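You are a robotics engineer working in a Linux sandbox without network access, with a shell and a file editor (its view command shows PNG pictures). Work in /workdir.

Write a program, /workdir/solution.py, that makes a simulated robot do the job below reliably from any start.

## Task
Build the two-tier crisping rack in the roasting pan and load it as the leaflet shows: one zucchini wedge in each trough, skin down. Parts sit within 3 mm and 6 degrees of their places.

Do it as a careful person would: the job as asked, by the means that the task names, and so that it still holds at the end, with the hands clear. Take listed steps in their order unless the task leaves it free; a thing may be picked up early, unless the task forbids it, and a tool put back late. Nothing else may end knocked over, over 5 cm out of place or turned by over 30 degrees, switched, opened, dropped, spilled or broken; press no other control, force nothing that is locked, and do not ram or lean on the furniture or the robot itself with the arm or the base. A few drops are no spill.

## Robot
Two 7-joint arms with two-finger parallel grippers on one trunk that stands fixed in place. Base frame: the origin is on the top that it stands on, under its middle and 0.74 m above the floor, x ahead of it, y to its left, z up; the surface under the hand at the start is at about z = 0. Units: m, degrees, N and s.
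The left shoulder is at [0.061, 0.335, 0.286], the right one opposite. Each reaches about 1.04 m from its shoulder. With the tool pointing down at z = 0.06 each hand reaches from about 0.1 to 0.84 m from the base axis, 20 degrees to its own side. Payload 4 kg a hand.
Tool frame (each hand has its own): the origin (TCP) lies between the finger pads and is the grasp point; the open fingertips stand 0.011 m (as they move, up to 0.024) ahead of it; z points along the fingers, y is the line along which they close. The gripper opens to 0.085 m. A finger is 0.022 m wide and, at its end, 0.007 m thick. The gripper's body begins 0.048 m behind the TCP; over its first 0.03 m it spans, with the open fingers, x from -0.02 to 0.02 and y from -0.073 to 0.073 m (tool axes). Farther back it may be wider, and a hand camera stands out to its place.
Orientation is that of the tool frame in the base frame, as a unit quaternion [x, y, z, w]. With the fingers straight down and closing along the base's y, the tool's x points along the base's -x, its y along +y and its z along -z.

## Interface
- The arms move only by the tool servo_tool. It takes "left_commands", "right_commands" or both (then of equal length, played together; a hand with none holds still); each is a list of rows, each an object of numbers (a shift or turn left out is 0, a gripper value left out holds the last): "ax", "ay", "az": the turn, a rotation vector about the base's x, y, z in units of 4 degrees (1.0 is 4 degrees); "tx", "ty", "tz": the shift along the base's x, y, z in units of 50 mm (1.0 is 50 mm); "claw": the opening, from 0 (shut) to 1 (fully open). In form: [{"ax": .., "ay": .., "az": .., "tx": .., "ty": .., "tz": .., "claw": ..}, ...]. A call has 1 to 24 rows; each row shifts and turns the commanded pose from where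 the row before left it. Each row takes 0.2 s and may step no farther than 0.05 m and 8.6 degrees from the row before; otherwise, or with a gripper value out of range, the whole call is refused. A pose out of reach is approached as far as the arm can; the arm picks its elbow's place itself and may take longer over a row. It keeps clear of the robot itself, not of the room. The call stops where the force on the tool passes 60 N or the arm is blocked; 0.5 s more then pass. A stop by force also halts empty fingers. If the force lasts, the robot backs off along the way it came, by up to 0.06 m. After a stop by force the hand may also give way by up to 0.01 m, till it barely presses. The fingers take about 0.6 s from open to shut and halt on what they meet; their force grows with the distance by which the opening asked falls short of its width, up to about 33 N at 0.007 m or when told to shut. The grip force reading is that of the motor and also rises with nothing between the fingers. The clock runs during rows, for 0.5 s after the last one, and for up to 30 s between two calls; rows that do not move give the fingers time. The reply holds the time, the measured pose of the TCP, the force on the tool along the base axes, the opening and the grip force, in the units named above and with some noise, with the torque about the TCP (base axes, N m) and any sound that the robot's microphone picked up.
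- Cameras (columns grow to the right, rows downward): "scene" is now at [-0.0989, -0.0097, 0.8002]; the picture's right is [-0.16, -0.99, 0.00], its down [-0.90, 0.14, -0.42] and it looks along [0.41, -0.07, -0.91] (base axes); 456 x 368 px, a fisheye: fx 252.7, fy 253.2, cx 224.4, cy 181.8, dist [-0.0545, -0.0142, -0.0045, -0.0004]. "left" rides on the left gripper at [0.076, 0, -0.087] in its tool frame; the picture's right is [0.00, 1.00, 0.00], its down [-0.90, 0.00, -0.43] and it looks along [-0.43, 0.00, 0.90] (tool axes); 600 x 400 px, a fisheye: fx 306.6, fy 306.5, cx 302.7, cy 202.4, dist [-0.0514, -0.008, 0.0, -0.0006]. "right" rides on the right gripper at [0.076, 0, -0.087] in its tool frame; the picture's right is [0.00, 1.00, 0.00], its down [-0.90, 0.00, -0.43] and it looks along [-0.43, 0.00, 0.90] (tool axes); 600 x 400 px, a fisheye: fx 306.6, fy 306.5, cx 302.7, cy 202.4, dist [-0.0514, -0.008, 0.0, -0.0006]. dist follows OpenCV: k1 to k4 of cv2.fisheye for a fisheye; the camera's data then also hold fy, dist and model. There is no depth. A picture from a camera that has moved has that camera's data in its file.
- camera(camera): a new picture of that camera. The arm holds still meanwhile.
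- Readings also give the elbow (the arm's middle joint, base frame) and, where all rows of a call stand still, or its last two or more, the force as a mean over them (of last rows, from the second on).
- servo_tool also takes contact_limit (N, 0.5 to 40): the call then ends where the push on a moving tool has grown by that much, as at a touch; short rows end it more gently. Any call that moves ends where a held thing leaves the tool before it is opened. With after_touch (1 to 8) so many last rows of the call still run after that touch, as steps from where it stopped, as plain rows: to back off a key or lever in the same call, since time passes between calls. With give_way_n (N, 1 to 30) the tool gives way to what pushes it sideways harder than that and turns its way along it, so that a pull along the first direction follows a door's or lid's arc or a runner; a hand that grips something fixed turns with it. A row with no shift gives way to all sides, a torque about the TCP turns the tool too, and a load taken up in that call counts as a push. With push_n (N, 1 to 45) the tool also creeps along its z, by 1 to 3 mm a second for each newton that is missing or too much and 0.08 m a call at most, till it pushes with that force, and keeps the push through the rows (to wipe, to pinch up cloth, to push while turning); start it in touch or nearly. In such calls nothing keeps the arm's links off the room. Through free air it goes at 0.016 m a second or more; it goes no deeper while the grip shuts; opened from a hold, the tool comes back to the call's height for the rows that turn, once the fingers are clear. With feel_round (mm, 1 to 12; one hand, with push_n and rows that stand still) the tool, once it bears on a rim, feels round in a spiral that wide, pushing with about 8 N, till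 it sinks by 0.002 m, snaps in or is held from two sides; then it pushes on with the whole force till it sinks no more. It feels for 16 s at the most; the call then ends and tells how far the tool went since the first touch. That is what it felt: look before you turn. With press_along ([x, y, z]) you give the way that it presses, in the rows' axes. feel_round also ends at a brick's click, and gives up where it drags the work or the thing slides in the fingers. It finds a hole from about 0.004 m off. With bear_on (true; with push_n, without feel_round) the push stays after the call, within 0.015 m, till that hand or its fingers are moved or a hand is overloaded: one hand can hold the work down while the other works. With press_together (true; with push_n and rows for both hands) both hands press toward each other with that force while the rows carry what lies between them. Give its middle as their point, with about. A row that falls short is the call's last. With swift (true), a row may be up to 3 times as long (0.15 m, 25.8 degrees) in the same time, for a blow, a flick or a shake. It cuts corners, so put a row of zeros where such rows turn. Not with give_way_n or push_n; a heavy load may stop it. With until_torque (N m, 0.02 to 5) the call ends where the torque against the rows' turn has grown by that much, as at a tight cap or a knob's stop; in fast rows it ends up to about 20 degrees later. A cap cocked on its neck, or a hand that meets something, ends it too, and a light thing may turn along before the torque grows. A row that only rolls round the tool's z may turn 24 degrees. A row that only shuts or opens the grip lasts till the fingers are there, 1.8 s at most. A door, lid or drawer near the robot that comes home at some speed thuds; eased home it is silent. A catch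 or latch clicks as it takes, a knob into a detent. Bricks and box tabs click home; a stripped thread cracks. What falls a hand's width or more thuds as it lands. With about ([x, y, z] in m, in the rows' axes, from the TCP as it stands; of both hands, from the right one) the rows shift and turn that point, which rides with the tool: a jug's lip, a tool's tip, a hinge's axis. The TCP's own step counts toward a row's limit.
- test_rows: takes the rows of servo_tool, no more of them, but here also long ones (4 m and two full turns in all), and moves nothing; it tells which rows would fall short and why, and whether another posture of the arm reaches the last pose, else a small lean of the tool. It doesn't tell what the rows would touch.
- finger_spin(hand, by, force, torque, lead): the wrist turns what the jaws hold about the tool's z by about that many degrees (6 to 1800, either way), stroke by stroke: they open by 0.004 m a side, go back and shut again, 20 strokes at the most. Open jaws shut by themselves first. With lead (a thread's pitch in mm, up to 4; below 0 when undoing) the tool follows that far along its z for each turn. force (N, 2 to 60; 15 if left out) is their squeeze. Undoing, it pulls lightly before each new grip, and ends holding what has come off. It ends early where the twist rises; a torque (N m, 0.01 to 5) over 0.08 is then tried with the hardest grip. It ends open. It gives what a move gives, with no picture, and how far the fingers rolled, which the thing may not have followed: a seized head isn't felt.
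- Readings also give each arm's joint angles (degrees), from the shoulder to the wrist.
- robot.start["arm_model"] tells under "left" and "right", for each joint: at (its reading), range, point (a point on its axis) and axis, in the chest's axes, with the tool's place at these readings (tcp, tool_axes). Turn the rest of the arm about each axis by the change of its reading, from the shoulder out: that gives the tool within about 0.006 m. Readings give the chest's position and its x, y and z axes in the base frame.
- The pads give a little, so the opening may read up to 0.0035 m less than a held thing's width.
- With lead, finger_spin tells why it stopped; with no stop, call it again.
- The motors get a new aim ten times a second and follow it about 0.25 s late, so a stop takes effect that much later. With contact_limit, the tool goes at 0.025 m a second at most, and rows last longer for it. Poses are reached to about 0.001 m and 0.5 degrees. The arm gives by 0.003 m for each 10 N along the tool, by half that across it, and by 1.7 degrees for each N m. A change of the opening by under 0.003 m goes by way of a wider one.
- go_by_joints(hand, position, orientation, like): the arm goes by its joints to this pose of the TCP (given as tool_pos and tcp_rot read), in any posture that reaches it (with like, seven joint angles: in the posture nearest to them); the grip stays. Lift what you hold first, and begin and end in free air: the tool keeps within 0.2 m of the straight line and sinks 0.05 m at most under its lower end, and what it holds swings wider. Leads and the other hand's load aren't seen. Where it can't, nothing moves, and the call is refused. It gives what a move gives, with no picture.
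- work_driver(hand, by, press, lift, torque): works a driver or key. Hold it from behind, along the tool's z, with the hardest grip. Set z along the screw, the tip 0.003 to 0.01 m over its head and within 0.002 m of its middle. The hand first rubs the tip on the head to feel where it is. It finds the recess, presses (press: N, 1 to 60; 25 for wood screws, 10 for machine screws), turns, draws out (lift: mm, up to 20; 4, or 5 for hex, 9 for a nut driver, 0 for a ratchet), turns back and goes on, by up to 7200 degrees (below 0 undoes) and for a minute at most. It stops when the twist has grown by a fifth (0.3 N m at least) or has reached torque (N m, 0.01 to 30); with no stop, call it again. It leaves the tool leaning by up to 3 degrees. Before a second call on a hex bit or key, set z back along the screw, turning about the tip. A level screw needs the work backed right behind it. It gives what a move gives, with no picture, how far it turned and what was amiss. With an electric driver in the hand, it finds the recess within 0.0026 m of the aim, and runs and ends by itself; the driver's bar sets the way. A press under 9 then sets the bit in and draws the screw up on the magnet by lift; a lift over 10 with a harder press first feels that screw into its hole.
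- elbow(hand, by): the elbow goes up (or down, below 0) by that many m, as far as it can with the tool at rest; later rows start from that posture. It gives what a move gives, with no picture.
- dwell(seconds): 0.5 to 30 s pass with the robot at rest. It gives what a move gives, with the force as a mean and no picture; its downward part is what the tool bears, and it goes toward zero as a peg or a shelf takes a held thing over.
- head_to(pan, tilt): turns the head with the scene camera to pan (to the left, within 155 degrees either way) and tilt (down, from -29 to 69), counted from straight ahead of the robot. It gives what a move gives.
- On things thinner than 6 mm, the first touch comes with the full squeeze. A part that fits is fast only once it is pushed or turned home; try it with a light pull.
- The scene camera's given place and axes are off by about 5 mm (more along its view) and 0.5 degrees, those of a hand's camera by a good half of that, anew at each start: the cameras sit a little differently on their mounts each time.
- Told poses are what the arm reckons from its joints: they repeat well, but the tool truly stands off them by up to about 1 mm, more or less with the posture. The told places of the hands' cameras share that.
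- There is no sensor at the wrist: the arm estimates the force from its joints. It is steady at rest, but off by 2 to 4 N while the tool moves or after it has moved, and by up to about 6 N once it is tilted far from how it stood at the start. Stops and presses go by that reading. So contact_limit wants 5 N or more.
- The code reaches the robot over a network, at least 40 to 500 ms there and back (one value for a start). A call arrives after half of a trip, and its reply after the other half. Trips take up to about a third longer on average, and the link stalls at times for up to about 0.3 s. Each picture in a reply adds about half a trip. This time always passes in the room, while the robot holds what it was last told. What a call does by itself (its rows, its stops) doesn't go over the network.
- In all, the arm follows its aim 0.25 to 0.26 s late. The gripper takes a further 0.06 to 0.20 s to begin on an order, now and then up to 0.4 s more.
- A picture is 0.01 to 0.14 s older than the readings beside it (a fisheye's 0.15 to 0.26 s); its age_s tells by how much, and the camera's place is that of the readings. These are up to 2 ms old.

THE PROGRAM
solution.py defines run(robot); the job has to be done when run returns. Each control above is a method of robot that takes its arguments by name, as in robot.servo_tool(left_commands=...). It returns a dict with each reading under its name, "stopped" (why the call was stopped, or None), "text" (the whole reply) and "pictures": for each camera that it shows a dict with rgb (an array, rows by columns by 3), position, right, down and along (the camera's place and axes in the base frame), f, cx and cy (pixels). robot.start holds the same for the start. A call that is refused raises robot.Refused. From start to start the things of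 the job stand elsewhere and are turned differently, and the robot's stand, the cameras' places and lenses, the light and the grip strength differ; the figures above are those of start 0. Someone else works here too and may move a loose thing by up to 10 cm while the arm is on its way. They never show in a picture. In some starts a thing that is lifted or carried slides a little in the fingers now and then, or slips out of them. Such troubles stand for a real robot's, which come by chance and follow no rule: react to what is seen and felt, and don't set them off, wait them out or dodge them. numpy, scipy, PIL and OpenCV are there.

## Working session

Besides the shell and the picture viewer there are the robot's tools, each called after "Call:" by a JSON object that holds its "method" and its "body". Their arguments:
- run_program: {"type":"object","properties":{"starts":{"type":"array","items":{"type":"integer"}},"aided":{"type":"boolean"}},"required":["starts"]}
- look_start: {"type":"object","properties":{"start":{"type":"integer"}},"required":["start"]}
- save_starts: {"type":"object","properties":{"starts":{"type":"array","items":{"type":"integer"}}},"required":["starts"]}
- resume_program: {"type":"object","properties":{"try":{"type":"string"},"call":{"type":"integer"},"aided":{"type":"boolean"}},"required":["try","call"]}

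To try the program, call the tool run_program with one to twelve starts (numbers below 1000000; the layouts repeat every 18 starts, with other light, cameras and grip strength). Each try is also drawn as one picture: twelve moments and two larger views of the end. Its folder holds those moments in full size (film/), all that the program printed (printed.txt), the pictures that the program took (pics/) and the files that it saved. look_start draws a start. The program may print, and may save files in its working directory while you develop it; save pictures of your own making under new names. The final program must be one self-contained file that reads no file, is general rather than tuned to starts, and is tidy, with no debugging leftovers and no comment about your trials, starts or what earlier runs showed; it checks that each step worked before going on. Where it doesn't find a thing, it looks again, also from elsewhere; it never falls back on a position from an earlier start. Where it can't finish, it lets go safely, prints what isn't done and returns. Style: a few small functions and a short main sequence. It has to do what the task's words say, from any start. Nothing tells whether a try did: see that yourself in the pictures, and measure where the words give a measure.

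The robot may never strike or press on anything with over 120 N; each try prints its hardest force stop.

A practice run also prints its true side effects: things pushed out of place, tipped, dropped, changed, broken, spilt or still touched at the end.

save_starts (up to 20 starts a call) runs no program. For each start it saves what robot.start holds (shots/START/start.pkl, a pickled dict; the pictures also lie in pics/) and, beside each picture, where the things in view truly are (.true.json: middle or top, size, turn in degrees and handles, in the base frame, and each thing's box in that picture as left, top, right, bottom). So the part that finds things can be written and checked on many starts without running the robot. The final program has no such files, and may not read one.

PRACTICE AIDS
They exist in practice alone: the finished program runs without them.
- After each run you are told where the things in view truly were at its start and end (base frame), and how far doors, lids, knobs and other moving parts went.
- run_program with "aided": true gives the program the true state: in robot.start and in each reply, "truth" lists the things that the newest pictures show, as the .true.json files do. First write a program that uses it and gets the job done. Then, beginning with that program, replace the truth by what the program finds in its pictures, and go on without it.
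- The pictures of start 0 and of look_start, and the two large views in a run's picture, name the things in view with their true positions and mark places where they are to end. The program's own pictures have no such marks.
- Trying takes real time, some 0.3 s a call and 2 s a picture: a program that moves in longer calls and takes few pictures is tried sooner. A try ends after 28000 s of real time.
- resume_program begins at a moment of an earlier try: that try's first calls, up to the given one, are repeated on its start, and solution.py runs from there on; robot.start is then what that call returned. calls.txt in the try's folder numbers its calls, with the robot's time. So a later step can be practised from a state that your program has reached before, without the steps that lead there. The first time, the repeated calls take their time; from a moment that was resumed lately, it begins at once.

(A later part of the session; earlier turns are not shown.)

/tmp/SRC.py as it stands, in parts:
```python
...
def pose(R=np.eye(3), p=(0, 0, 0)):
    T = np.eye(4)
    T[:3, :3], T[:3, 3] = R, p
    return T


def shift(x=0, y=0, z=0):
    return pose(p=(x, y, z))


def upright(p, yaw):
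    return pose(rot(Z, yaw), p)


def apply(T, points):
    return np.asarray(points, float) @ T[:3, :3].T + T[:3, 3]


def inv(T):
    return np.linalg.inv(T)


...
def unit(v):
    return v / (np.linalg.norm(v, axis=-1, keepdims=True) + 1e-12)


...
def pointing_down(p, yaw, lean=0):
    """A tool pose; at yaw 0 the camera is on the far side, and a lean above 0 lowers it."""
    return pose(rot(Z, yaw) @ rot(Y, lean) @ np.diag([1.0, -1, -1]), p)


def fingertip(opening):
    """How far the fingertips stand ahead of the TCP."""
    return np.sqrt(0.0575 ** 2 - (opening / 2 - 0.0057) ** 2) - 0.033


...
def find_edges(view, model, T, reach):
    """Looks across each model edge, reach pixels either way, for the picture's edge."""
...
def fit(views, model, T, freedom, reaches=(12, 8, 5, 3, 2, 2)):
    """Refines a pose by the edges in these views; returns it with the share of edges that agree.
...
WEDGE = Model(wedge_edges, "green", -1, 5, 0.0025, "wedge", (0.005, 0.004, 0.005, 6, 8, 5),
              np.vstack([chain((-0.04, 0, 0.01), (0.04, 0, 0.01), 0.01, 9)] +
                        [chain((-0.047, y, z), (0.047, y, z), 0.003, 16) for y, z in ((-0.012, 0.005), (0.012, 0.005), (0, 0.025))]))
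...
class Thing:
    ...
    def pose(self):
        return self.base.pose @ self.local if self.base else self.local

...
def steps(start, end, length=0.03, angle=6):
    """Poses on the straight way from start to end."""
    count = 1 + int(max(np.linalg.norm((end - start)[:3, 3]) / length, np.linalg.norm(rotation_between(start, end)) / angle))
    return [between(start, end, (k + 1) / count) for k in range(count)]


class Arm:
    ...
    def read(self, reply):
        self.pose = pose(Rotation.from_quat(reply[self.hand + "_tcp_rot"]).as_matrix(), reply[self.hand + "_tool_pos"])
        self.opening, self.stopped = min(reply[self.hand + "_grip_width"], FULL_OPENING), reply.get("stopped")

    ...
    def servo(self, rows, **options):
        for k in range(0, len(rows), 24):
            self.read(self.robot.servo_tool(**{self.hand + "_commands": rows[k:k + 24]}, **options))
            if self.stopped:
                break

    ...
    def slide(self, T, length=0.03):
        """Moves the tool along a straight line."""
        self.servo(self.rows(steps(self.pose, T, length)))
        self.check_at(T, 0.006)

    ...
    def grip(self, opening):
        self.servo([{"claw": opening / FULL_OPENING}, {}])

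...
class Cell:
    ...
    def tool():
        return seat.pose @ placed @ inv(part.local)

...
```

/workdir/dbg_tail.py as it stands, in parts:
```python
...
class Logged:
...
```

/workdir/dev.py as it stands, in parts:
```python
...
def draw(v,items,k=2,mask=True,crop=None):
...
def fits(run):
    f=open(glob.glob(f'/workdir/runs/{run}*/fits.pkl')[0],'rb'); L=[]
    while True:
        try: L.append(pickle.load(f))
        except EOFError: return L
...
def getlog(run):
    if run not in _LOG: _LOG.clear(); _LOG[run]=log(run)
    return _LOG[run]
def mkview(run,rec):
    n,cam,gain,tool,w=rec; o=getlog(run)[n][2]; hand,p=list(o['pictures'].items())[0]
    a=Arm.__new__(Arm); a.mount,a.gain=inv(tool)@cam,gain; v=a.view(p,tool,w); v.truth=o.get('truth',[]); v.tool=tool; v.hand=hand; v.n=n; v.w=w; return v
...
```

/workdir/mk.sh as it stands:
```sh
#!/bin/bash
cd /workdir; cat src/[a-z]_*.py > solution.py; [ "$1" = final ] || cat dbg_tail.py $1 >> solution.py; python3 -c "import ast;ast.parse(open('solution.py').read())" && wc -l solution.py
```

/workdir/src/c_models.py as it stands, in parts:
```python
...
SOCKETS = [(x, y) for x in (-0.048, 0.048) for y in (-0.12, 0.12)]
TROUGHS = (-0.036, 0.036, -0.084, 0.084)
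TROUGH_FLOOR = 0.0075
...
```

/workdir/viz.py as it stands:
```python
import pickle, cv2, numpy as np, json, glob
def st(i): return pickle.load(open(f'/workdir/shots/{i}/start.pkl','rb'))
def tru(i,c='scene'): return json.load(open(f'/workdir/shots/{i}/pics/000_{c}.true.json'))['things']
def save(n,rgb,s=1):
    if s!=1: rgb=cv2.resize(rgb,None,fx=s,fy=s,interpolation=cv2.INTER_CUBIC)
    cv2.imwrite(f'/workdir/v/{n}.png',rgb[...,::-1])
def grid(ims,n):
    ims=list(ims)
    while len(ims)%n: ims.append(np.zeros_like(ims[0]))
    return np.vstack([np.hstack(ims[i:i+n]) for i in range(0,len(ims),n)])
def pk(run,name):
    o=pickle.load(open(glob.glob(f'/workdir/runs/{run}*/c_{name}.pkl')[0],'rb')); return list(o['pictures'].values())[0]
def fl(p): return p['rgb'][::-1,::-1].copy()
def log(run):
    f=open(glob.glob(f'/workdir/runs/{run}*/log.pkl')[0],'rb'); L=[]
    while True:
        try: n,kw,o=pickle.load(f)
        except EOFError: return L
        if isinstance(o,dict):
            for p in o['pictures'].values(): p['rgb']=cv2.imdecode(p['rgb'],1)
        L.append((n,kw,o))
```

View /workdir/runs/009_start4/film.png

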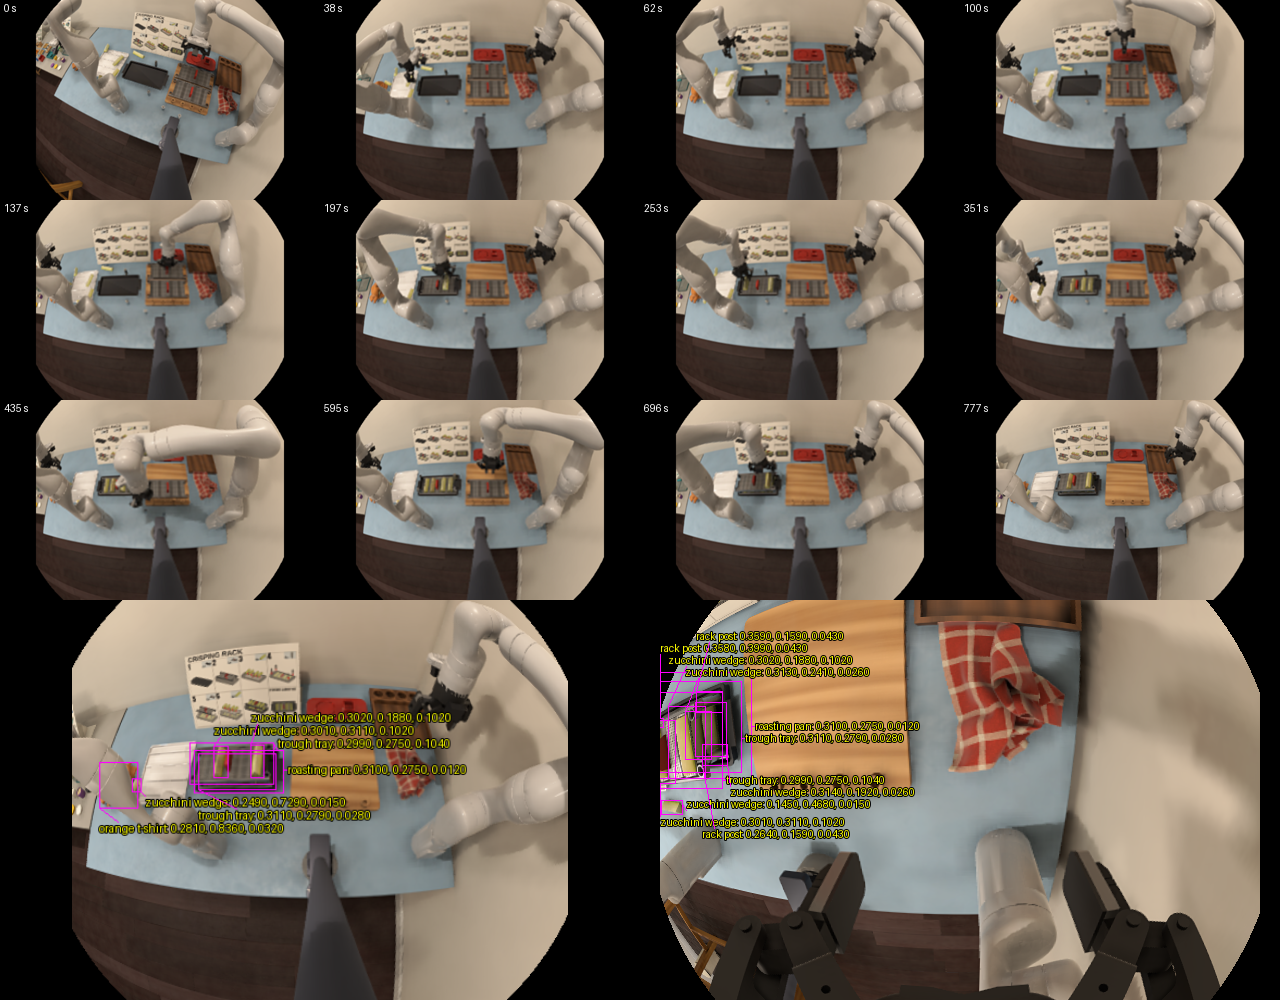

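```bash
cd /workdir && python3 - <<'E'
from dev import *
L=getlog('009_start0')
for n,kw,o in L[60:75]:
    if n=='camera':
        print(json.dumps(o['truth'])[:2500]); break
for n,kw,o in L[92:96]:
    print(n,kw if n!='servo_tool' else {k:(len(v) if isinstance(v,list) else v) for k,v in kw.items()}); print(o['text'][:900])
E
```

```text
[{"name": "roasting pan", "centre": [0.308, -0.127, 0.012], "size": [0.316, 0.142, 0.024], "yaw": -89.0, "tilt": 0, "foot_top_z": [0.0, 0.024]}, {"name": "trough tray", "centre": [0.28, -0.45, 0.036], "size": [0.262, 0.128, 0.048], "yaw": -90.0, "tilt": 0, "foot_top_z": [0.012, 0.06]}, {"name": "zucchini wedge", "centre": [0.201, 0.275, 0.029], "size": [0.031, 0.1, 0.029], "yaw": 83.0, "tilt": 3, "foot_top_z": [0.012, 0.047]}, {"name": "zucchini wedge", "centre": [0.141, 0.134, 0.015], "size": [0.031, 0.1, 0.029], "yaw": 13.0, "tilt": 0, "foot_top_z": [0.0, 0.029]}, {"name": "zucchini wedge", "centre": [0.239, 0.191, 0.029], "size": [0.031, 0.1, 0.029], "yaw": -74.0, "tilt": 1, "foot_top_z": [0.013, 0.044]}, {"name": "zucchini wedge", "centre": [0.446, -0.051, 0.015], "size": [0.031, 0.1, 0.029], "yaw": -31.0, "tilt": 0, "foot_top_z": [0.0, 0.029]}, {"name": "trough tray", "centre": [0.418, -0.45, 0.036], "size": [0.262, 0.128, 0.048], "yaw": -90.0, "tilt": 0, "foot_top_z": [0.012, 0.06]}, {"name": "zucchini wedge", "centre": [0.448, 0.319, 0.015], "size": [0.031, 0.1, 0.029], "yaw": 36.0, "tilt": 0, "foot_top_z": [0.0, 0.029]}, {"name": "zucchini wedge", "centre": [0.279, 0.103, 0.028], "size": [0.031, 0.1, 0.029], "yaw": -74.0, "tilt": 0, "foot_top_z": [0.013, 0.042]}, {"name": "zucchini wedge", "centre": [0.328, 0.354, 0.023], "size": [0.031, 0.1, 0.029], "yaw": -31.0, "tilt": 4, "foot_top_z": [0.005, 0.041]}, {"name": "zucchini wedge",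 "centre": [0.439, 0.089, 0.03], "size": [0.031, 0.1, 0.029], "yaw": -34.0, "tilt": 0, "foot_top_z": [0.015, 0.044]}, {"name": "rack post", "centre": [0.202, -0.287, 0.037], "size": [0.019, 0.019, 0.074], "yaw": 118.0, "tilt": 0, "foot_top_z": [0.0, 0.074]}, {"name": "rack post", "centre": [0.127, -0.131, 0.037], "size": [0.019, 0.019, 0.074], "yaw": 111.0, "tilt": 0, "foot_top_z": [0.0, 0.074]}, {"name": "rack post", "centre": [0.148, -0.179, 0.037], "size": [0.019, 0.019, 0.074], "yaw": -105.0, "tilt": 0, "foot_top_z": [0.0, 0.074]}, {"name": "rack post", "centre": [0.144, -0.323, 0.037], "size": [0.019, 0.019, 0.074], "yaw": 140.0, "tilt": 0, "foot_top_z": [0.0, 0.074]}, {"name": "rack board", "centre": [0.33, -0.45, 0.013], "size": [0.28, 0.316, 0.026], "yaw": -90.0, "tilt": 0, "foot_top_z": [0.0, 0.026]}]
servo_tool {'left_commands': 1}
t: 148.8
left_tool_pos: [0.4439, 0.0973, 0.0898]
left_tcp_rot: [0.883, 0.469, 0.008, 0.014]
left_contact_force: [-2.6, -0.9, 1.6]
left_ft_torque: [0.03, -0.38, -0.01]
left_grip_width: 0.0357
left_grasp_force: 0.0
left_joint angles: [31.2, 33.6, 0.1, 105.4, -0.1, 39.1, -86.8]
left_elbow: [0.2621, 0.2139, 0.636]
right_tool_pos: [0.2702, -0.5999, 0.33]
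right_tcp_rot: [1.0, 0.0, -0.001, -0.001]
right_contact_force: [0.3, 0.9, 1.0]
right_ft_torque: [-0.16, 0.1, -0.07]
right_grip_width: 0.0853
right_grasp_force: 0.1
right_joint angles: [-47.0, 4.7, 5.9, 97.3, -0.5, 78.2, 53.0]
right_elbow: [0.0799, -0.3591, 0.7051]
left joints allow a turn about the tool's z of: [320.0, -150.0]
chest position: [-0.0001, -0.0, 0.2859]
chest axes: [[1.0, 0.0, 0.0], [0.0, 1.0, 0.0], [0.0, 0.0, 1.0]]
head pan, tilt: [0.1, 68.0]
servo_tool {'left_commands': 9, 'contact_limit': 6}
t: 151.1
left_tool_pos: [0.4436, 0.0975, 0.0454]
left_tcp_rot: [0.884, 0.468, 0.008, 0.013]
left_contact_force: [0.4, -0.5, 0.6]
left_ft_torque: [-0.16, -0.01, 0.32]
left_grip_width: 0.0357
left_grasp_force: 0.1
left_joint angles: [31.3, 38.6, 0.4, 107.3, -0.4, 32.4, -86.6]
left_elbow: [0.287, 0.1977, 0.6152]
right_tool_pos: [0.2702, -0.5999, 0.33]
right_tcp_rot: [1.0, 0.0, -0.001, -0.001]
right_contact_force: [0.0, 0.9, 1.4]
right_ft_torque: [-0.21, 0.0, -0.03]
right_grip_width: 0.0853
right_grasp_force: 0.1
right_joint angles: [-47.0, 4.7, 5.8, 97.3, -0.5, 78.2, 52.9]
right_elbow: [0.0799, -0.3591, 0.7051]
left joints allow a turn about the tool's z of: [320.0, -150.0]
chest position: [-0.0001, -0.0, 0.2859]
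chest axes: [[1.0, 0.0, 0.0], [0.0, 1.0, 0.0], [0.0, 0.0, 1.0]]
head pan, tilt: [0.1, 68.0]
servo_tool {'left_commands': 6, 'contact_limit': 6}
t: 152.9
left_tool_pos: [0.4444, 0.0979, 0.0374]
left_tcp_rot: [0.886, 0.464, 0.005, 0.011]
left_contact_force: [-1.4, -1.2, 0.7]
left_ft_torque: [0.04, -0.23, 0.15]
left_grip_width: 0.0357
left_grasp_force: 0.1
left_joint angles: [30.8, 39.7, 0.0, 107.0, -0.4, 31.9, -85.8]
left_elbow: [0.2941, 0.197, 0.61]
right_tool_pos: [0.2702, -0.5999, 0.33]
right_tcp_rot: [1.0, 0.0, -0.001, -0.001]
right_contact_force: [0.0, 0.4, 1.2]
right_ft_torque: [-0.09, -0.03, -0.07]
right_grip_width: 0.0853
right_grasp_force: 0.0
right_joint angles: [-47.0, 4.7, 5.8, 97.3, -0.5, 78.2, 52.9]
right_elbow: [0.0799, -0.3591, 0.7051]
left joints allow a turn about the tool's z of: [320.0, -150.0]
chest position: [-0.0001, -0.0, 0.2859]
chest axes: [[1.0, 0.0, 0.0], [0.0, 1.0, 0.0], [0.0, 0.0, 1.0]]
head pan, tilt: [0.1, 68.0]
servo_tool {'left_commands': 2}
t: 154.1
left_tool_pos: [0.4444, 0.0979, 0.0376]
left_tcp_rot: [0.886, 0.464, 0.005, 0.012]
left_contact_force: [-1.2, -1.5, 1.1]
left_mean force: [-1.34, -1.49, 1.02]
left_ft_torque: [0.01, -0.33, 0.16]
left_grip_width: 0.0304
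left_grasp_force: 8.5
left_joint angles: [30.8, 39.7, 0.0, 107.0, -0.4, 31.9, -85.8]
left_elbow: [0.2929, 0.197, 0.61]
right_tool_pos: [0.2702, -0.5999, 0.33]
right_tcp_rot: [1.0, 0.0, -0.001, -0.001]
right_contact_force: [0.4, 0.4, 0.9]
right_mean force: [0.03, 0.37, 1.15]
right_ft_torque: [-0.09, 0.01, -0.05]
right_grip_width: 0.0853
right_grasp_force: 0.0
right_joint angles: [-47.0, 4.7, 5.8, 97.3, -0.5, 78.2, 52.9]
right_elbow: [0.0799, -0.3591, 0.7051]
left joints allow a turn about the tool's z of: [320.0, -150.0]
chest position: [-0.0001, -0.0, 0.2859]
chest axes: [[1.0, 0.0, 0.0], [0.0, 1.0, 0.0], [0.0, 0.0, 1.0]]
head pan, tilt: [0.1, 68.0]
```

```bash
cd /workdir && cat > t21.py <<'E'
from dev import *
def truepose(t,like):
    # wedge pose from truth, ignoring tilt
    T=upright(t['centre'],t['yaw']-90)@shift(z=-0.0145)
    if T[:3,0]@like[:3,0]<0: T=T@upright((0,0,0),180)
    return T
if __name__=='__main__':
    ims=[]
    for run in ('009_start0','009_start1'):
        F=[f for f in fits(run) if f['name']=='wedge' and f['ok']]
        H=[f for f in F if f['held']]
        G=[f for f in F if not f['held'] and len(f['views'])==2]
        for f in (H[0],H[3],G[1]):
            v=mkview(run,f['views'][-1])
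            ims.append(draw(v,[(WEDGE,f['after'])],k=2,mask=False,crop=(apply(f['after'],Z*0.015),130)))
    save('a',grid(ims,3))
E
python3 t21.py
```

```text
(no output)
```

View /workdir/v/a.png

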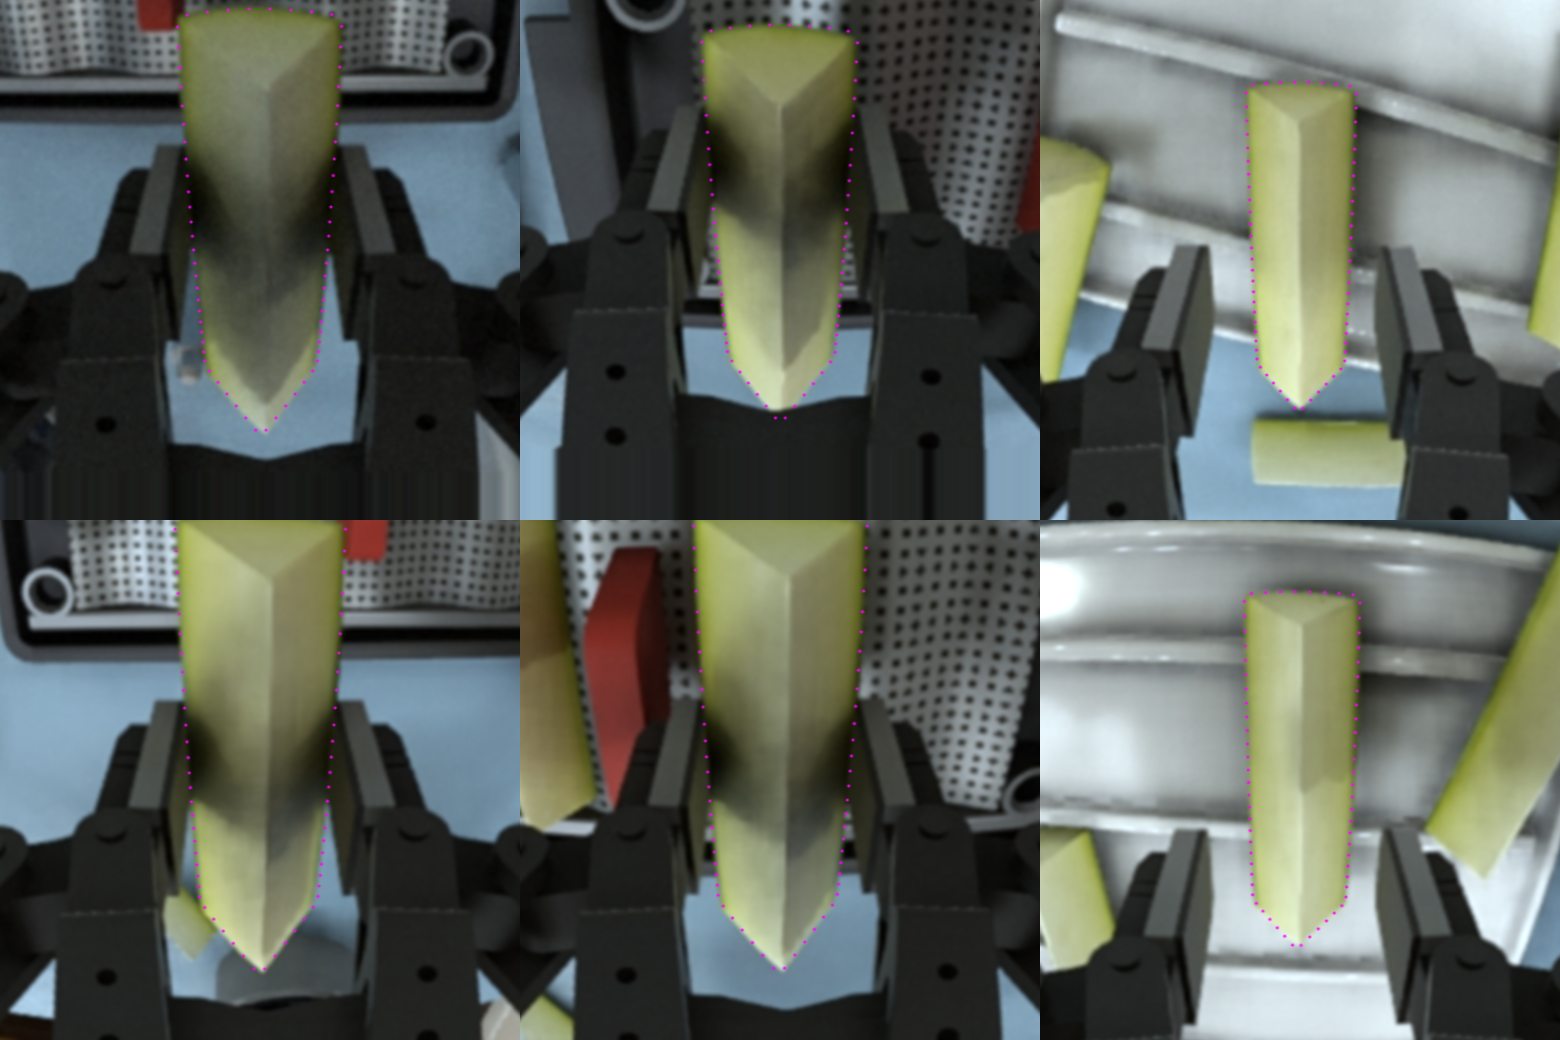

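```bash
cd /workdir && cat > t22.py <<'E'
from t21 import *
import dev
# gather edge offsets for wedges on the mat with z, tilt fixed
rows=[]
for run in ('009_start0','009_start1','009_start4'):
    F=[f for f in fits(run) if f['name']=='wedge' and f['ok'] and not f['held']]
    for f in F:
        v=mkview(run,f['views'][-1])
        p=apply(f['after'],Z*0.0145)
        ts=[t for t in v.truth if t['name']=='zucchini wedge']
        if not ts: continue
        t=min(ts,key=lambda t:np.linalg.norm(p-t['centre']))
        if t['tilt']>0 or t['centre'][2] not in (0.015,0.014,0.026): continue
        T=truepose(t,f['after']); T[2,3]=0 if t['centre'][2]<0.02 else 0.0115
        T,sh=fit([v],WEDGE,T,(0.003,0.003,1e-5,0.01,0.01,2),(5,3,2,2))
        r=find_edges(v,WEDGE,T,3)
        if r is None: continue
        P,nm,off,w=r
        d=np.linalg.norm(apply(T,P)-v.camera[:3,3],axis=1); eye=apply(inv(T),v.camera[:3,3])
        end=abs(P[:,0])>0.0499; ok=w>0.5
        side=~end&(P[:,2]<0.01)&(P[:,2]>0.004)
        m=lambda k:(np.median(off[k&ok]) if (k&ok).sum()>2 else np.nan)
        print(run[-2:],f['n'],t['centre'][2],'eye',(eye*1000).round(0),'sh %.2f'%sh,'side px %.2f %.2f ridge %.2f ends %.2f %.2f'%(m(side&(P[:,1]>0)),m(side&(P[:,1]<0)),m(~end&(P[:,2]>0.02)),m(end&(P[:,0]>0)),m(end&(P[:,0]<0))),'mm/px %.2f'%(d.mean()/306*1000))
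E
python3 t22.py
```

```text
t0 111 0.026 eye [ 85.  -2. 185.] sh 0.74 side px -0.20 -0.10 ridge nan ends -1.21 -0.35 mm/px 0.66
t0 147 0.015 eye [-76.  -3. 315.] sh 0.86 side px 0.04 0.10 ridge nan ends -1.13 -0.77 mm/px 1.05
t0 151 0.015 eye [-75.  -4. 165.] sh 0.83 side px -0.03 -0.28 ridge nan ends -1.18 -0.08 mm/px 0.59
t0 172 0.026 eye [ 72.   3. 186.] sh 0.73 side px -0.19 -0.46 ridge nan ends -0.65 -0.71 mm/px 0.65
t0 177 0.015 eye [ 65.   1. 317.] sh 0.89 side px -0.06 -0.04 ridge nan ends -0.44 -0.75 mm/px 1.05
t1 116 0.026 eye [ 73.   1. 188.] sh 0.82 side px -0.02 -0.00 ridge nan ends -0.24 -0.51 mm/px 0.65
t1 146 0.026 eye [ 73.   0. 187.] sh 0.84 side px -0.07 -0.13 ridge nan ends -0.53 -0.58 mm/px 0.65
t1 152 0.015 eye [-73.  -0. 313.] sh 0.91 side px -0.11 0.00 ridge nan ends -0.50 -0.69 mm/px 1.04
t1 156 0.015 eye [-69.  -0. 161.] sh 0.80 side px -0.04 -0.37 ridge nan ends -1.41 -0.28 mm/px 0.57
t4 122 0.015 eye [-103.   -4.  307.] sh 0.86 side px 0.04 -0.06 ridge nan ends -1.05 -0.06 mm/px 1.05
t4 126 0.015 eye [-94.  -2. 161.] sh 0.82 side px -0.05 -0.20 ridge nan ends -1.53 -0.28 mm/px 0.61
t4 147 0.026 eye [ 94.   2. 178.] sh 0.56 side px -0.03 -0.08 ridge nan ends nan -1.27 mm/px 0.65
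t4 182 0.015 eye [-22. 212. 303.] sh 0.85 side px -0.16 nan ridge -0.42 ends -0.69 -0.84 mm/px 1.16
t4 393 0.015 eye [-133.   91.  309.] sh 0.95 side px 0.08 0.03 ridge nan ends -0.52 -0.34 mm/px 1.13
t4 422 0.015 eye [-138.   -5.  303.] sh 0.90 side px 0.00 0.03 ridge nan ends -0.71 -0.10 mm/px 1.08
t4 426 0.015 eye [-128.   -5.  156.] sh 0.87 side px -0.05 -0.22 ridge nan ends -0.92 -0.13 mm/px 0.66
```

```bash
cd /workdir && cat > t23.py <<'E'
from t21 import *
import dev
D=[]
for run in ('009_start0','009_start1','009_start4'):
    F=[f for f in fits(run) if f['name']=='wedge' and f['ok']]
    for f in F:
        V=[mkview(run,r) for r in f['views']]; v=V[-1]
        p=apply(f['after'],Z*0.0145)
        ts=[t for t in v.truth if t['name']=='zucchini wedge']
        if not ts: continue
        t=min(ts,key=lambda t:np.linalg.norm(p-t['centre']))
        if np.linalg.norm(p-t['centre'])>0.012 or np.linalg.norm(p[:2]-v.tool[:2,3])>0.08: continue
        kind='held' if f['held'] else 'seated' if f['freedom'] else 'far' if len(V)==1 else 'hover'
        D.append((kind,V,f,t))
def ev(L,R,A):
    dev.WEDGE_LENGTH,dev.WEDGE_RADIUS,dev.WEDGE_HALF_ANGLE=L,R,A
    E={}
    for kind,V,f,t in D:
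        fr=(0.005,0.001,0.005,5,5,1) if kind=='held' else WEDGE.freedom
        T,sh=fit(V,WEDGE,f['after'],fr,(5,3,2,2)); T,sh=fit(V,WEDGE,T,fr,(3,2,2))
        e=apply(T,Z*0.0145)-t['centre']; ax=V[-1].tool[:3,0]*[1,1,0]; ax=unit(ax)
        pitch=np.degrees(np.arcsin(T[2,0]*np.sign(T[:3,0]@ax)))
        E.setdefault(kind,[]).append([e@ax*1000,e[2]*1000,pitch if t['tilt']<1 else np.nan,sh])
    print(L,R,A)
    for k,e in E.items(): print('   ',k,len(e),np.nanmedian(e,0).round(2),np.nanstd(e,0).round(2))
for a in [(0.1,0.029,32.3),(0.099,0.029,32.3),(0.099,0.029,31.6),(0.099,0.0285,32.3),(0.099,0.028,33),(0.0985,0.0285,32.3)]: ev(*a)
E
python3 t23.py
```

```text
0.1 0.029 32.3
    far 15 [ 0.79 -1.32 -0.16  0.94] [0.79 1.69 1.99 0.03]
    hover 13 [ 0.43 -0.49  1.35  0.88] [0.86 1.21 0.99 0.04]
    held 22 [-1.76 -2.76 -0.54  0.91] [1.02 0.6  0.   0.04]
    seated 11 [ 0.11 -0.62  0.74  0.84] [0.61 0.87 0.83 0.07]
0.099 0.029 32.3
    far 15 [ 1.37 -0.73 -2.    0.97] [0.74 1.29 2.01 0.03]
    hover 13 [ 0.94 -0.28  0.49  0.91] [0.69 0.93 0.92 0.04]
    held 22 [-1.25 -2.62 -0.87  0.9 ] [1.06 0.64 0.   0.05]
    seated 11 [ 0.4  -0.23 -0.39  0.86] [0.63 0.84 1.18 0.07]
0.099 0.029 31.6
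    far 15 [ 1.77  1.91 -0.09  0.94] [0.91 1.66 2.02 0.02]
    hover 13 [1.61 2.17 1.51 0.9 ] [1.01 1.   0.73 0.05]
    held 22 [-0.24 -0.94 -0.12  0.9 ] [0.73 0.61 0.   0.04]
    seated 11 [1.17 2.75 1.6  0.83] [0.54 0.81 0.78 0.07]
0.099 0.0285 32.3
    far 15 [ 1.74  1.65 -0.28  0.95] [0.89 1.6  2.02 0.02]
    hover 13 [1.55 1.83 1.38 0.91] [0.96 0.99 0.75 0.06]
    held 22 [-0.42 -1.16 -0.32  0.91] [0.78 0.63 0.   0.04]
    seated 11 [1.24 2.3  1.3  0.84] [0.52 0.82 0.85 0.07]
0.099 0.028 33
    far 15 [ 1.69  1.53 -0.36  0.96] [0.87 1.56 1.89 0.02]
    hover 13 [1.51 1.52 1.29 0.91] [0.9  0.98 0.78 0.06]
    held 22 [-0.51 -1.2  -0.37  0.91] [0.81 0.63 0.   0.05]
    seated 11 [1.22 2.02 1.02 0.86] [0.53 0.88 0.95 0.07]
0.0985 0.0285 32.3
    far 15 [ 2.18  1.95 -1.39  0.96] [0.89 1.41 1.94 0.02]
    hover 13 [1.9  1.88 0.85 0.91] [0.87 0.86 0.78 0.05]
    held 22 [-0.23 -1.06 -0.48  0.91] [0.79 0.64 0.   0.04]
    seated 11 [1.45 2.46 0.85 0.84] [0.53 0.83 0.89 0.07]
```

```bash
cd /workdir && sed -i '/^for a in/d' t23.py && cat >> t23.py <<'E'
def setg(fn):
    for kind,V,f,t in D:
        for v in V:
            r,g,b=cv2.split(v.colour); v.green=fn(r,g,b,v.grey).astype(np.float32)
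print('norm'); setg(lambda r,g,b,y:(2*g-r-b)*160/(y+40)); ev(0.099,0.029,32.3); ev(0.099,0.029,32.0)
print('norm2'); setg(lambda r,g,b,y:np.minimum((2*g-r-b)*160/(y+40),70)); ev(0.099,0.029,32.3)
print('sqrt'); setg(lambda r,g,b,y:(2*g-r-b)*np.sqrt(160/(y+40))); ev(0.099,0.029,32.3);ev(0.0995,0.029,32.3)
E
python3 t23.py
```

```text
norm
0.099 0.029 32.3
    far 15 [ 2.16  1.04 -1.31  0.93] [0.81 1.24 2.16 0.07]
    hover 13 [1.36 1.46 0.42 0.87] [0.8  1.06 0.67 0.06]
    held 22 [-0.79 -1.87 -0.79  0.82] [0.97 0.97 0.   0.06]
    seated 11 [1.93 3.31 0.7  0.86] [0.82 1.58 0.74 0.05]
0.099 0.029 32.0
    far 15 [ 2.22  2.02 -0.71  0.93] [0.83 1.33 2.25 0.07]
    hover 13 [1.75 2.52 1.14 0.88] [0.92 1.05 0.69 0.06]
    held 22 [-0.34 -1.07 -0.55  0.83] [0.8  0.92 0.   0.06]
    seated 11 [2.19 4.47 1.32 0.86] [0.72 1.52 0.82 0.03]
norm2
0.099 0.029 32.3
    far 15 [ 2.21  1.18 -1.34  0.93] [0.82 1.21 2.21 0.06]
    hover 13 [1.38 1.9  0.65 0.87] [0.84 1.11 0.66 0.06]
    held 22 [-0.49 -1.59 -0.83  0.83] [0.92 1.03 0.   0.06]
    seated 11 [2.   4.24 1.22 0.86] [0.83 1.71 0.7  0.04]
sqrt
0.099 0.029 32.3
    far 15 [ 1.87  0.21 -1.25  0.96] [0.79 1.36 2.06 0.02]
    hover 13 [1.16 0.47 0.5  0.9 ] [0.76 0.89 0.55 0.04]
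    held 22 [-0.99 -2.21 -0.92  0.87] [1.03 0.83 0.   0.06]
    seated 11 [1.33 2.15 0.34 0.86] [0.69 1.25 0.93 0.05]
0.0995 0.029 32.3
    far 15 [ 1.52 -0.14 -0.25  0.95] [0.81 1.55 2.15 0.02]
    hover 13 [0.97 0.53 1.07 0.88] [0.8  0.96 0.72 0.05]
    held 22 [-1.23 -2.26 -0.67  0.88] [1.01 0.79 0.   0.05]
    seated 11 [1.06 1.92 0.85 0.85] [0.66 1.22 0.86 0.05]
```

```bash
cd /workdir && tail -22 runs/009_start1/notes.txt | cut -c1-170; tail -14 runs/009_start4/notes.txt | cut -c1-170; cat > t24.py <<'E'
from t21 import *
ims=[]
for run in ('009_start1','009_start4'):
    F=[f for f in fits(run) if f['name']=='wedge']
    G=[f for f in F if not f['held'] and len(f['views'])==2][-1]
    for r in G['views']:
        v=mkview(run,r)
        ims.append(draw(v,[(WEDGE,G['after'])],k=3,mask=False,crop=(apply(G['after'],Z*0.015),100)))
    print([t for t in v.truth if 'wedge' in t['name'] and np.linalg.norm(G['after'][:2,3]-t['centre'][:2])<0.02])
save('a',grid(ims,2))
E
python3 t24.py
```

```text
121   178   fit wedge  1 0.96 OK [0.9, 1.8, -0.5] [-0.2, -0.2, 0.1] err [0.8, 1.7, -1.3] tilt 2/0
125   182   fit wedge  2 0.93 OK [-0.6, -0.8, -0.5] [-2.5, 0.1, -0.1] err [0.2, 1.5, -1.9] tilt 1/0
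128   188   lower gap -0.4  xy [-0.1, -0.2] [1.1, 0.4, 2.6]
129   189   grip 0.027 -> 0.0305 7.3
134   198   fit wedge held 1 0.91 OK [-0.5, -0.3, -0.4] [0.1, 0.4, -0.1] err [0.3, 1.0, -2.1] tilt 0/2
134   198   fit tray  1 0.91 OK [-0.1, -0.1, 0.2] [-0.1, -0.0, 0.1] err [0.3, 1.0, 0.4] tilt 0/0
137   201   fit wedge held 1 0.91 OK [0.2, -0.0, 0.4] [0.0, -0.4, -0.0] err [-0.3, 1.1, -1.4] tilt 1/2
137   201   fit tray  2 0.82 OK [-0.0, -0.2, 0.1] [-0.0, -0.1, 0.0] err [0.2, 0.8, 0.4] tilt 0/0
140   205   lower gap 7.7 touch xy [-0.2, 0.2] [0.7, -0.8, 1.6]
142   207   grip 0.033 -> 0.0324 0.1
146   212   fit tray  1 0.92 OK [-0.0, 1.6, -0.2] [0.2, -0.0, -0.2] err [0.2, 1.4, 0.2] tilt 0/0
146   212   fit wedge  1 0.87 OK [1.0, 0.1, -0.1] [-0.6, -0.2, -0.3] err [1.6, 0.6, 0.0] tilt 1/0
146   212 SEATED wedge misfit 0.35 [1.0, 0.1, -0.1]
146   212 PICK wedge left cost 1.2 [0.488, 0.253, -0.002] yaw -97 lean 0 off 0 -> wedge [0.0, -0.084]
152   225   fit platter  1 0.97 OK [1.0, -2.1, 0.1] [-0.0, 0.0, -0.1] 
152   225   fit wedge  1 0.94 OK [-0.4, -0.0, -0.8] [0.3, -1.6, 0.2] err [0.5, -0.5, -2.9] tilt 2/0
156   230   fit wedge  2 0.83 OK [0.2, 1.3, 3.4] [9.5, 2.8, -0.3] err [1.7, 0.2, 0.3] tilt 10/0
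159   236   lower gap 1.5  xy [1.0, -0.6] [0.1, 1.2, 6.4]
160   237   grip 0.027 -> 0.0292 5.6
161   238 STOP servo_tool stopped in row 3 (left hand): the held thing left the tool; the commanded pose is now the measured one
161   238 TROUBLE the left hand did not get there: stopped in row 3 (left hand): the held thing left the tool; the commanded pose is now the measured one
161   238 END
411   741   lower gap 4.7 touch xy [-0.0, -0.1] [-0.9, -1.0, 0.5]
413   744   grip 0.033 -> 0.0332 0.1
417   749   fit tray  1 0.60 OK [0.5, -0.4, 0.1] [-0.0, -0.1, -0.1] err [0.2, -0.4, -0.5] tilt 0/0
417   749   fit wedge  1 0.83 OK [2.0, 0.5, -0.1] [0.2, -0.2, -0.1] err [-0.2, 0.1, -0.4] tilt 1/0
417   749 SEATED wedge misfit 0.69 [2.0, 0.5, -0.1]
417   749 PICK wedge left cost 2.3 [0.231, 0.719, -0.001] yaw 165 lean 7 off 40 -> wedge [0.0, -0.036]
422   759   fit platter  1 0.99 OK [-4.3, 1.1, 0.1] [-0.0, 0.0, -0.0] 
422   759   fit wedge  1 0.93 OK [-1.9, 0.8, -0.9] [0.5, 1.4, -0.1] err [-1.1, -1.6, -2.5] tilt 2/0
426   765   fit wedge  2 0.92 OK [-0.1, 0.1, 2.1] [-2.3, 1.6, 0.2] err [-0.6, -1.1, -0.4] tilt 2/0
429   772   lower gap -0.5  xy [0.2, -0.8] [-1.4, -0.7, -0.7]
430   773   grip 0.027 -> 0.0304 10.2
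432   777 STOP servo_tool stopped in row 4 (left hand): the held thing left the tool; the commanded pose is now the measured one
432   777 TROUBLE the left hand did not get there: stopped in row 4 (left hand): the held thing left the tool; the commanded pose is now the measured one
432   777 END
[{'name': 'zucchini wedge', 'centre': [0.488, 0.253, 0.015], 'size': [0.031, 0.1, 0.029], 'yaw': -6.0, 'tilt': 0, 'foot_top_z': [0.0, 0.029]}]
[{'name': 'zucchini wedge', 'centre': [0.23, 0.721, 0.015], 'size': [0.031, 0.1, 0.029], 'yaw': -104.0, 'tilt': 0, 'foot_top_z': [0.0, 0.029]}]
```

View /workdir/v/a.png

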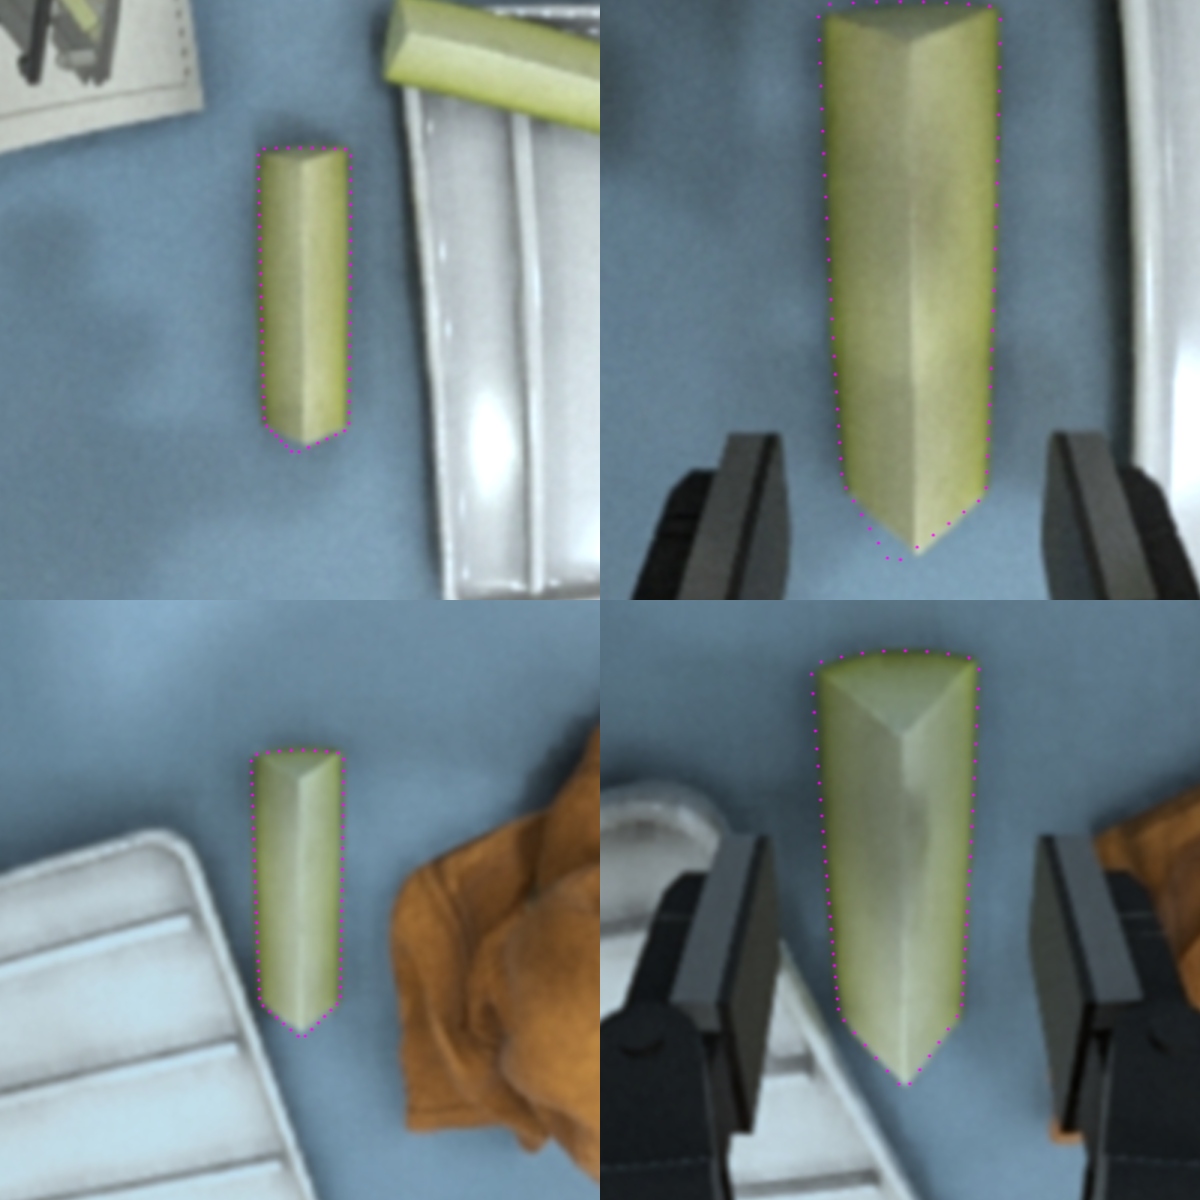

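```bash
cd /workdir && sed -i 's/TROUGHS = (-0.036, 0.036, -0.084, 0.084)/TROUGHS = (-0.036, 0.036, -0.087, 0.087)/' src/c_models.py && cat > x1.py <<'E'
def run(robot):
    global _R
    _R = R = Logged(robot)
    arms = {h: Arm(R, h) for h in SIDE}
    a = arms['left']
    arms['right'].go(pointing_down((0.27, -0.55, 0.33), 0))
    def state(msg, near):
        R.camera(camera='left')
        t = min([t for t in R.truth if 'wedge' in t['name']], key=lambda t: np.linalg.norm(np.array(t['centre'][:2]) - near[:2]))
        print(msg, t['centre'], t['yaw'], t['tilt'], t['foot_top_z'], 'w %.4f' % a.opening, R.latest['left_grasp_force'] if 'left_grasp_force' in R.latest else '', a.stopped)
        return t
    p = np.array([0.446, -0.051, 0])
    a.go(pointing_down((0.44, -0.05, 0.2), -121))
    t = state('start', p)
    def frame(t): 
        yaw = min((t['yaw'] - 90 + k for k in (-360, -180, 0, 180, 360)), key=lambda y: abs(y + 121))
        return upright((*t['centre'][:2], 0), yaw)
    def at(z, w, y=0): return pointing_down((0, y, z), 0) @ shift(z=-fingertip(w))
    for z, sq in ((0.010, 0.0015), (0.010, 0.004), (0.016, 0.003), (0.010, 0.008)):
        W = frame(t); w = 2 * (0.029 - z) * np.tan(np.radians(32.3))
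        a.grip(0.036); a.slide(W @ at(0.06, w)); a.slide(W @ at(z, w), 0.008)
        for k in range(3):
            a.grip(w - sq); print('   pinch', z, sq, 'w0 %.4f now %.4f' % (w, a.opening), R.latest['left_grasp_force'], R.latest['left_contact_force'], round(a.pose[2, 3], 4))
        a.servo(a.rows(steps(a.pose, shift(z=0.008) @ a.pose, 0.002)))
        state('lifted', W[:3, 3]); R.dwell(seconds=4); a.read(R.latest); state('later', W[:3, 3])
        a.servo(a.rows(steps(a.pose, W @ at(z, w), 0.002))); a.grip(0.036); a.slide(W @ at(0.07, w)); t = state('down', W[:3, 3])
    # tip it over with shut fingers
    W = frame(t); a.grip(0.0)
    a.slide(W @ at(0.06, 0, -0.025)); a.slide(W @ at(0.018, 0, -0.025), 0.01)
    a.slide(W @ at(0.018, 0, 0.02), 0.003); state('pushed', W[:3, 3])
    a.slide(W @ at(0.018, 0, 0.04), 0.003); state('pushed', W[:3, 3])
    a.slide(W @ at(0.08, 0, 0.02), 0.01); a.grip(0.085); t = state('after', W[:3, 3])
E
./mk.sh x1.py
```

```text
1194 solution.py
```

Call:
{"method": "run_program", "body": {"starts": [0], "aided": true}}

```text
start 0: the program ran to its end; ended at 96 s after 69 calls; force stops 0; side effects: none; picture: runs/010_start0/film.png
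truly, at the start (base frame, m): roasting pan middle [0.308, -0.127, 0.012], turned -89.0 degrees; trough tray middle [0.28, -0.45, 0.036], turned -90.0 degrees; zucchini wedge middle [0.201, 0.275, 0.029], turned 83.0 degrees; zucchini wedge middle [0.141, 0.134, 0.015], turned 13.0 degrees; zucchini wedge middle [0.239, 0.191, 0.029], turned -74.0 degrees; zucchini wedge middle [0.446, -0.051, 0.015], turned -31.0 degrees; trough tray middle [0.418, -0.45, 0.036], turned -90.0 degrees; zucchini wedge middle [0.448, 0.319, 0.015], turned 36.0 degrees; zucchini wedge middle [0.279, 0.103, 0.028], turned -74.0 degrees; zucchini wedge middle [0.328, 0.354, 0.023], turned -31.0 degrees; zucchini wedge middle [0.439, 0.089, 0.03], turned -34.0 degrees; rack post middle [0.202, -0.287, 0.037], turned 118.0 degrees; rack post middle [0.127, -0.131, 0.037], turned 111.0 degrees; rack post middle [0.148, -0.179, 0.037], turned -105.0 degrees; rack post middle [0.144, -0.323, 0.037], turned 140.0 degrees; leaflet middle [0.612, -0.022, 0.133], turned -92.0 degrees
truly, at the end (base frame, m): roasting pan middle [0.308, -0.127, 0.012], turned -89.0 degrees; trough tray middle [0.28, -0.45, 0.036], turned -90.0 degrees; zucchini wedge middle [0.201, 0.275, 0.029], turned 83.0 degrees; zucchini wedge middle [0.141, 0.134, 0.015], turned 13.0 degrees; zucchini wedge middle [0.239, 0.191, 0.029], turned -74.0 degrees; zucchini wedge middle [0.494, -0.079, 0.015], turned -9.0 degrees; trough tray middle [0.418, -0.45, 0.036], turned -90.0 degrees; zucchini wedge middle [0.448, 0.319, 0.015], turned 36.0 degrees; zucchini wedge middle [0.279, 0.103, 0.028], turned -74.0 degrees; zucchini wedge middle [0.328, 0.354, 0.023], turned -31.0 degrees; zucchini wedge middle [0.439, 0.089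, 0.03], turned -34.0 degrees; rack post middle [0.202, -0.287, 0.037], turned 118.0 degrees; rack post middle [0.127, -0.131, 0.037], turned 111.0 degrees; rack post middle [0.148, -0.179, 0.037], turned -105.0 degrees; rack post middle [0.144, -0.323, 0.037], turned 140.0 degrees; leaflet middle [0.613, -0.022, 0.133], turned -92.0 degrees
start [0.446, -0.051, 0.015] -31.0 0 [0.0, 0.029] w 0.0850  None
   pinch 0.01 0.0015 w0 0.0240 now 0.0229 0.5 [-1.5, -1.4, 2.8] 0.0334
   pinch 0.01 0.0015 w0 0.0240 now 0.0229 0.8 [-1.3, -1.5, 2.7] 0.0334
   pinch 0.01 0.0015 w0 0.0240 now 0.0229 0.7 [-1.4, -1.3, 2.6] 0.0334
lifted [0.446, -0.051, 0.015] -31.0 0 [0.0, 0.029] w 0.0223  None
later [0.446, -0.051, 0.015] -31.0 0 [0.0, 0.029] w 0.0223  None
down [0.446, -0.051, 0.015] -31.0 0 [0.0, 0.029] w 0.0357  None
   pinch 0.01 0.004 w0 0.0240 now 0.0209 3.4 [-0.8, -1.9, 0.9] 0.0349
   pinch 0.01 0.004 w0 0.0240 now 0.0209 2.6 [-0.6, -1.7, 1.2] 0.0349
   pinch 0.01 0.004 w0 0.0240 now 0.0209 3.1 [-0.6, -1.7, 1.0] 0.0349
lifted [0.445, -0.051, 0.015] -31.0 0 [0.0, 0.029] w 0.0197  None
later [0.445, -0.051, 0.015] -31.0 0 [0.0, 0.029] w 0.0197  None
down [0.446, -0.051, 0.015] -31.0 0 [0.0, 0.029] w 0.0360  None
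   pinch 0.016 0.003 w0 0.0164 now 0.0139 0.2 [-2.9, -0.6, 1.4] 0.0406
   pinch 0.016 0.003 w0 0.0164 now 0.0139 0.6 [-2.8, -0.6, 1.3] 0.0406
   pinch 0.016 0.003 w0 0.0164 now 0.0139 0.3 [-2.9, -0.6, 1.4] 0.0406
lifted [0.446, -0.051, 0.015] -31.0 0 [0.0, 0.029] w 0.0139  None
later [0.446, -0.051, 0.015] -31.0 0 [0.0, 0.029] w 0.0139  None
down [0.446, -0.052, 0.015] -31.0 0 [0.0, 0.029] w 0.0360  None
   pinch 0.01 0.008 w0 0.0240 now 0.0212 19.1 [-1.5, -0.6, 1.0] 0.0341
   pinch 0.01 0.008 w0 0.0240 now 0.0212 18.5 [-1.5, -0.6, 1.2] 0.0341
   pinch 0.01 0.008 w0 0.0240 now 0.0212 18.7 [-1.4, -0.8, 1.1] 0.0341
lifted [0.447, -0.051, 0.015] -31.0 0 [0.0, 0.029] w 0.0157  stopped in row 5 (left hand): the held thing left the tool; the commanded pose is now the measured one
later [0.447, -0.051, 0.015] -31.0 0 [0.0, 0.029] w 0.0157  None
down [0.447, -0.051, 0.015] -31.0 0 [0.0, 0.029] w 0.0365  None
pushed [0.475, -0.068, 0.015] -32.0 11 [-0.002, 0.033] w 0.0000  None
pushed [0.495, -0.079, 0.015] -9.0 4 [-0.001, 0.031] w 0.0000  None
after [0.494, -0.079, 0.015] -9.0 0 [0.0, 0.029] w 0.0850  None
```

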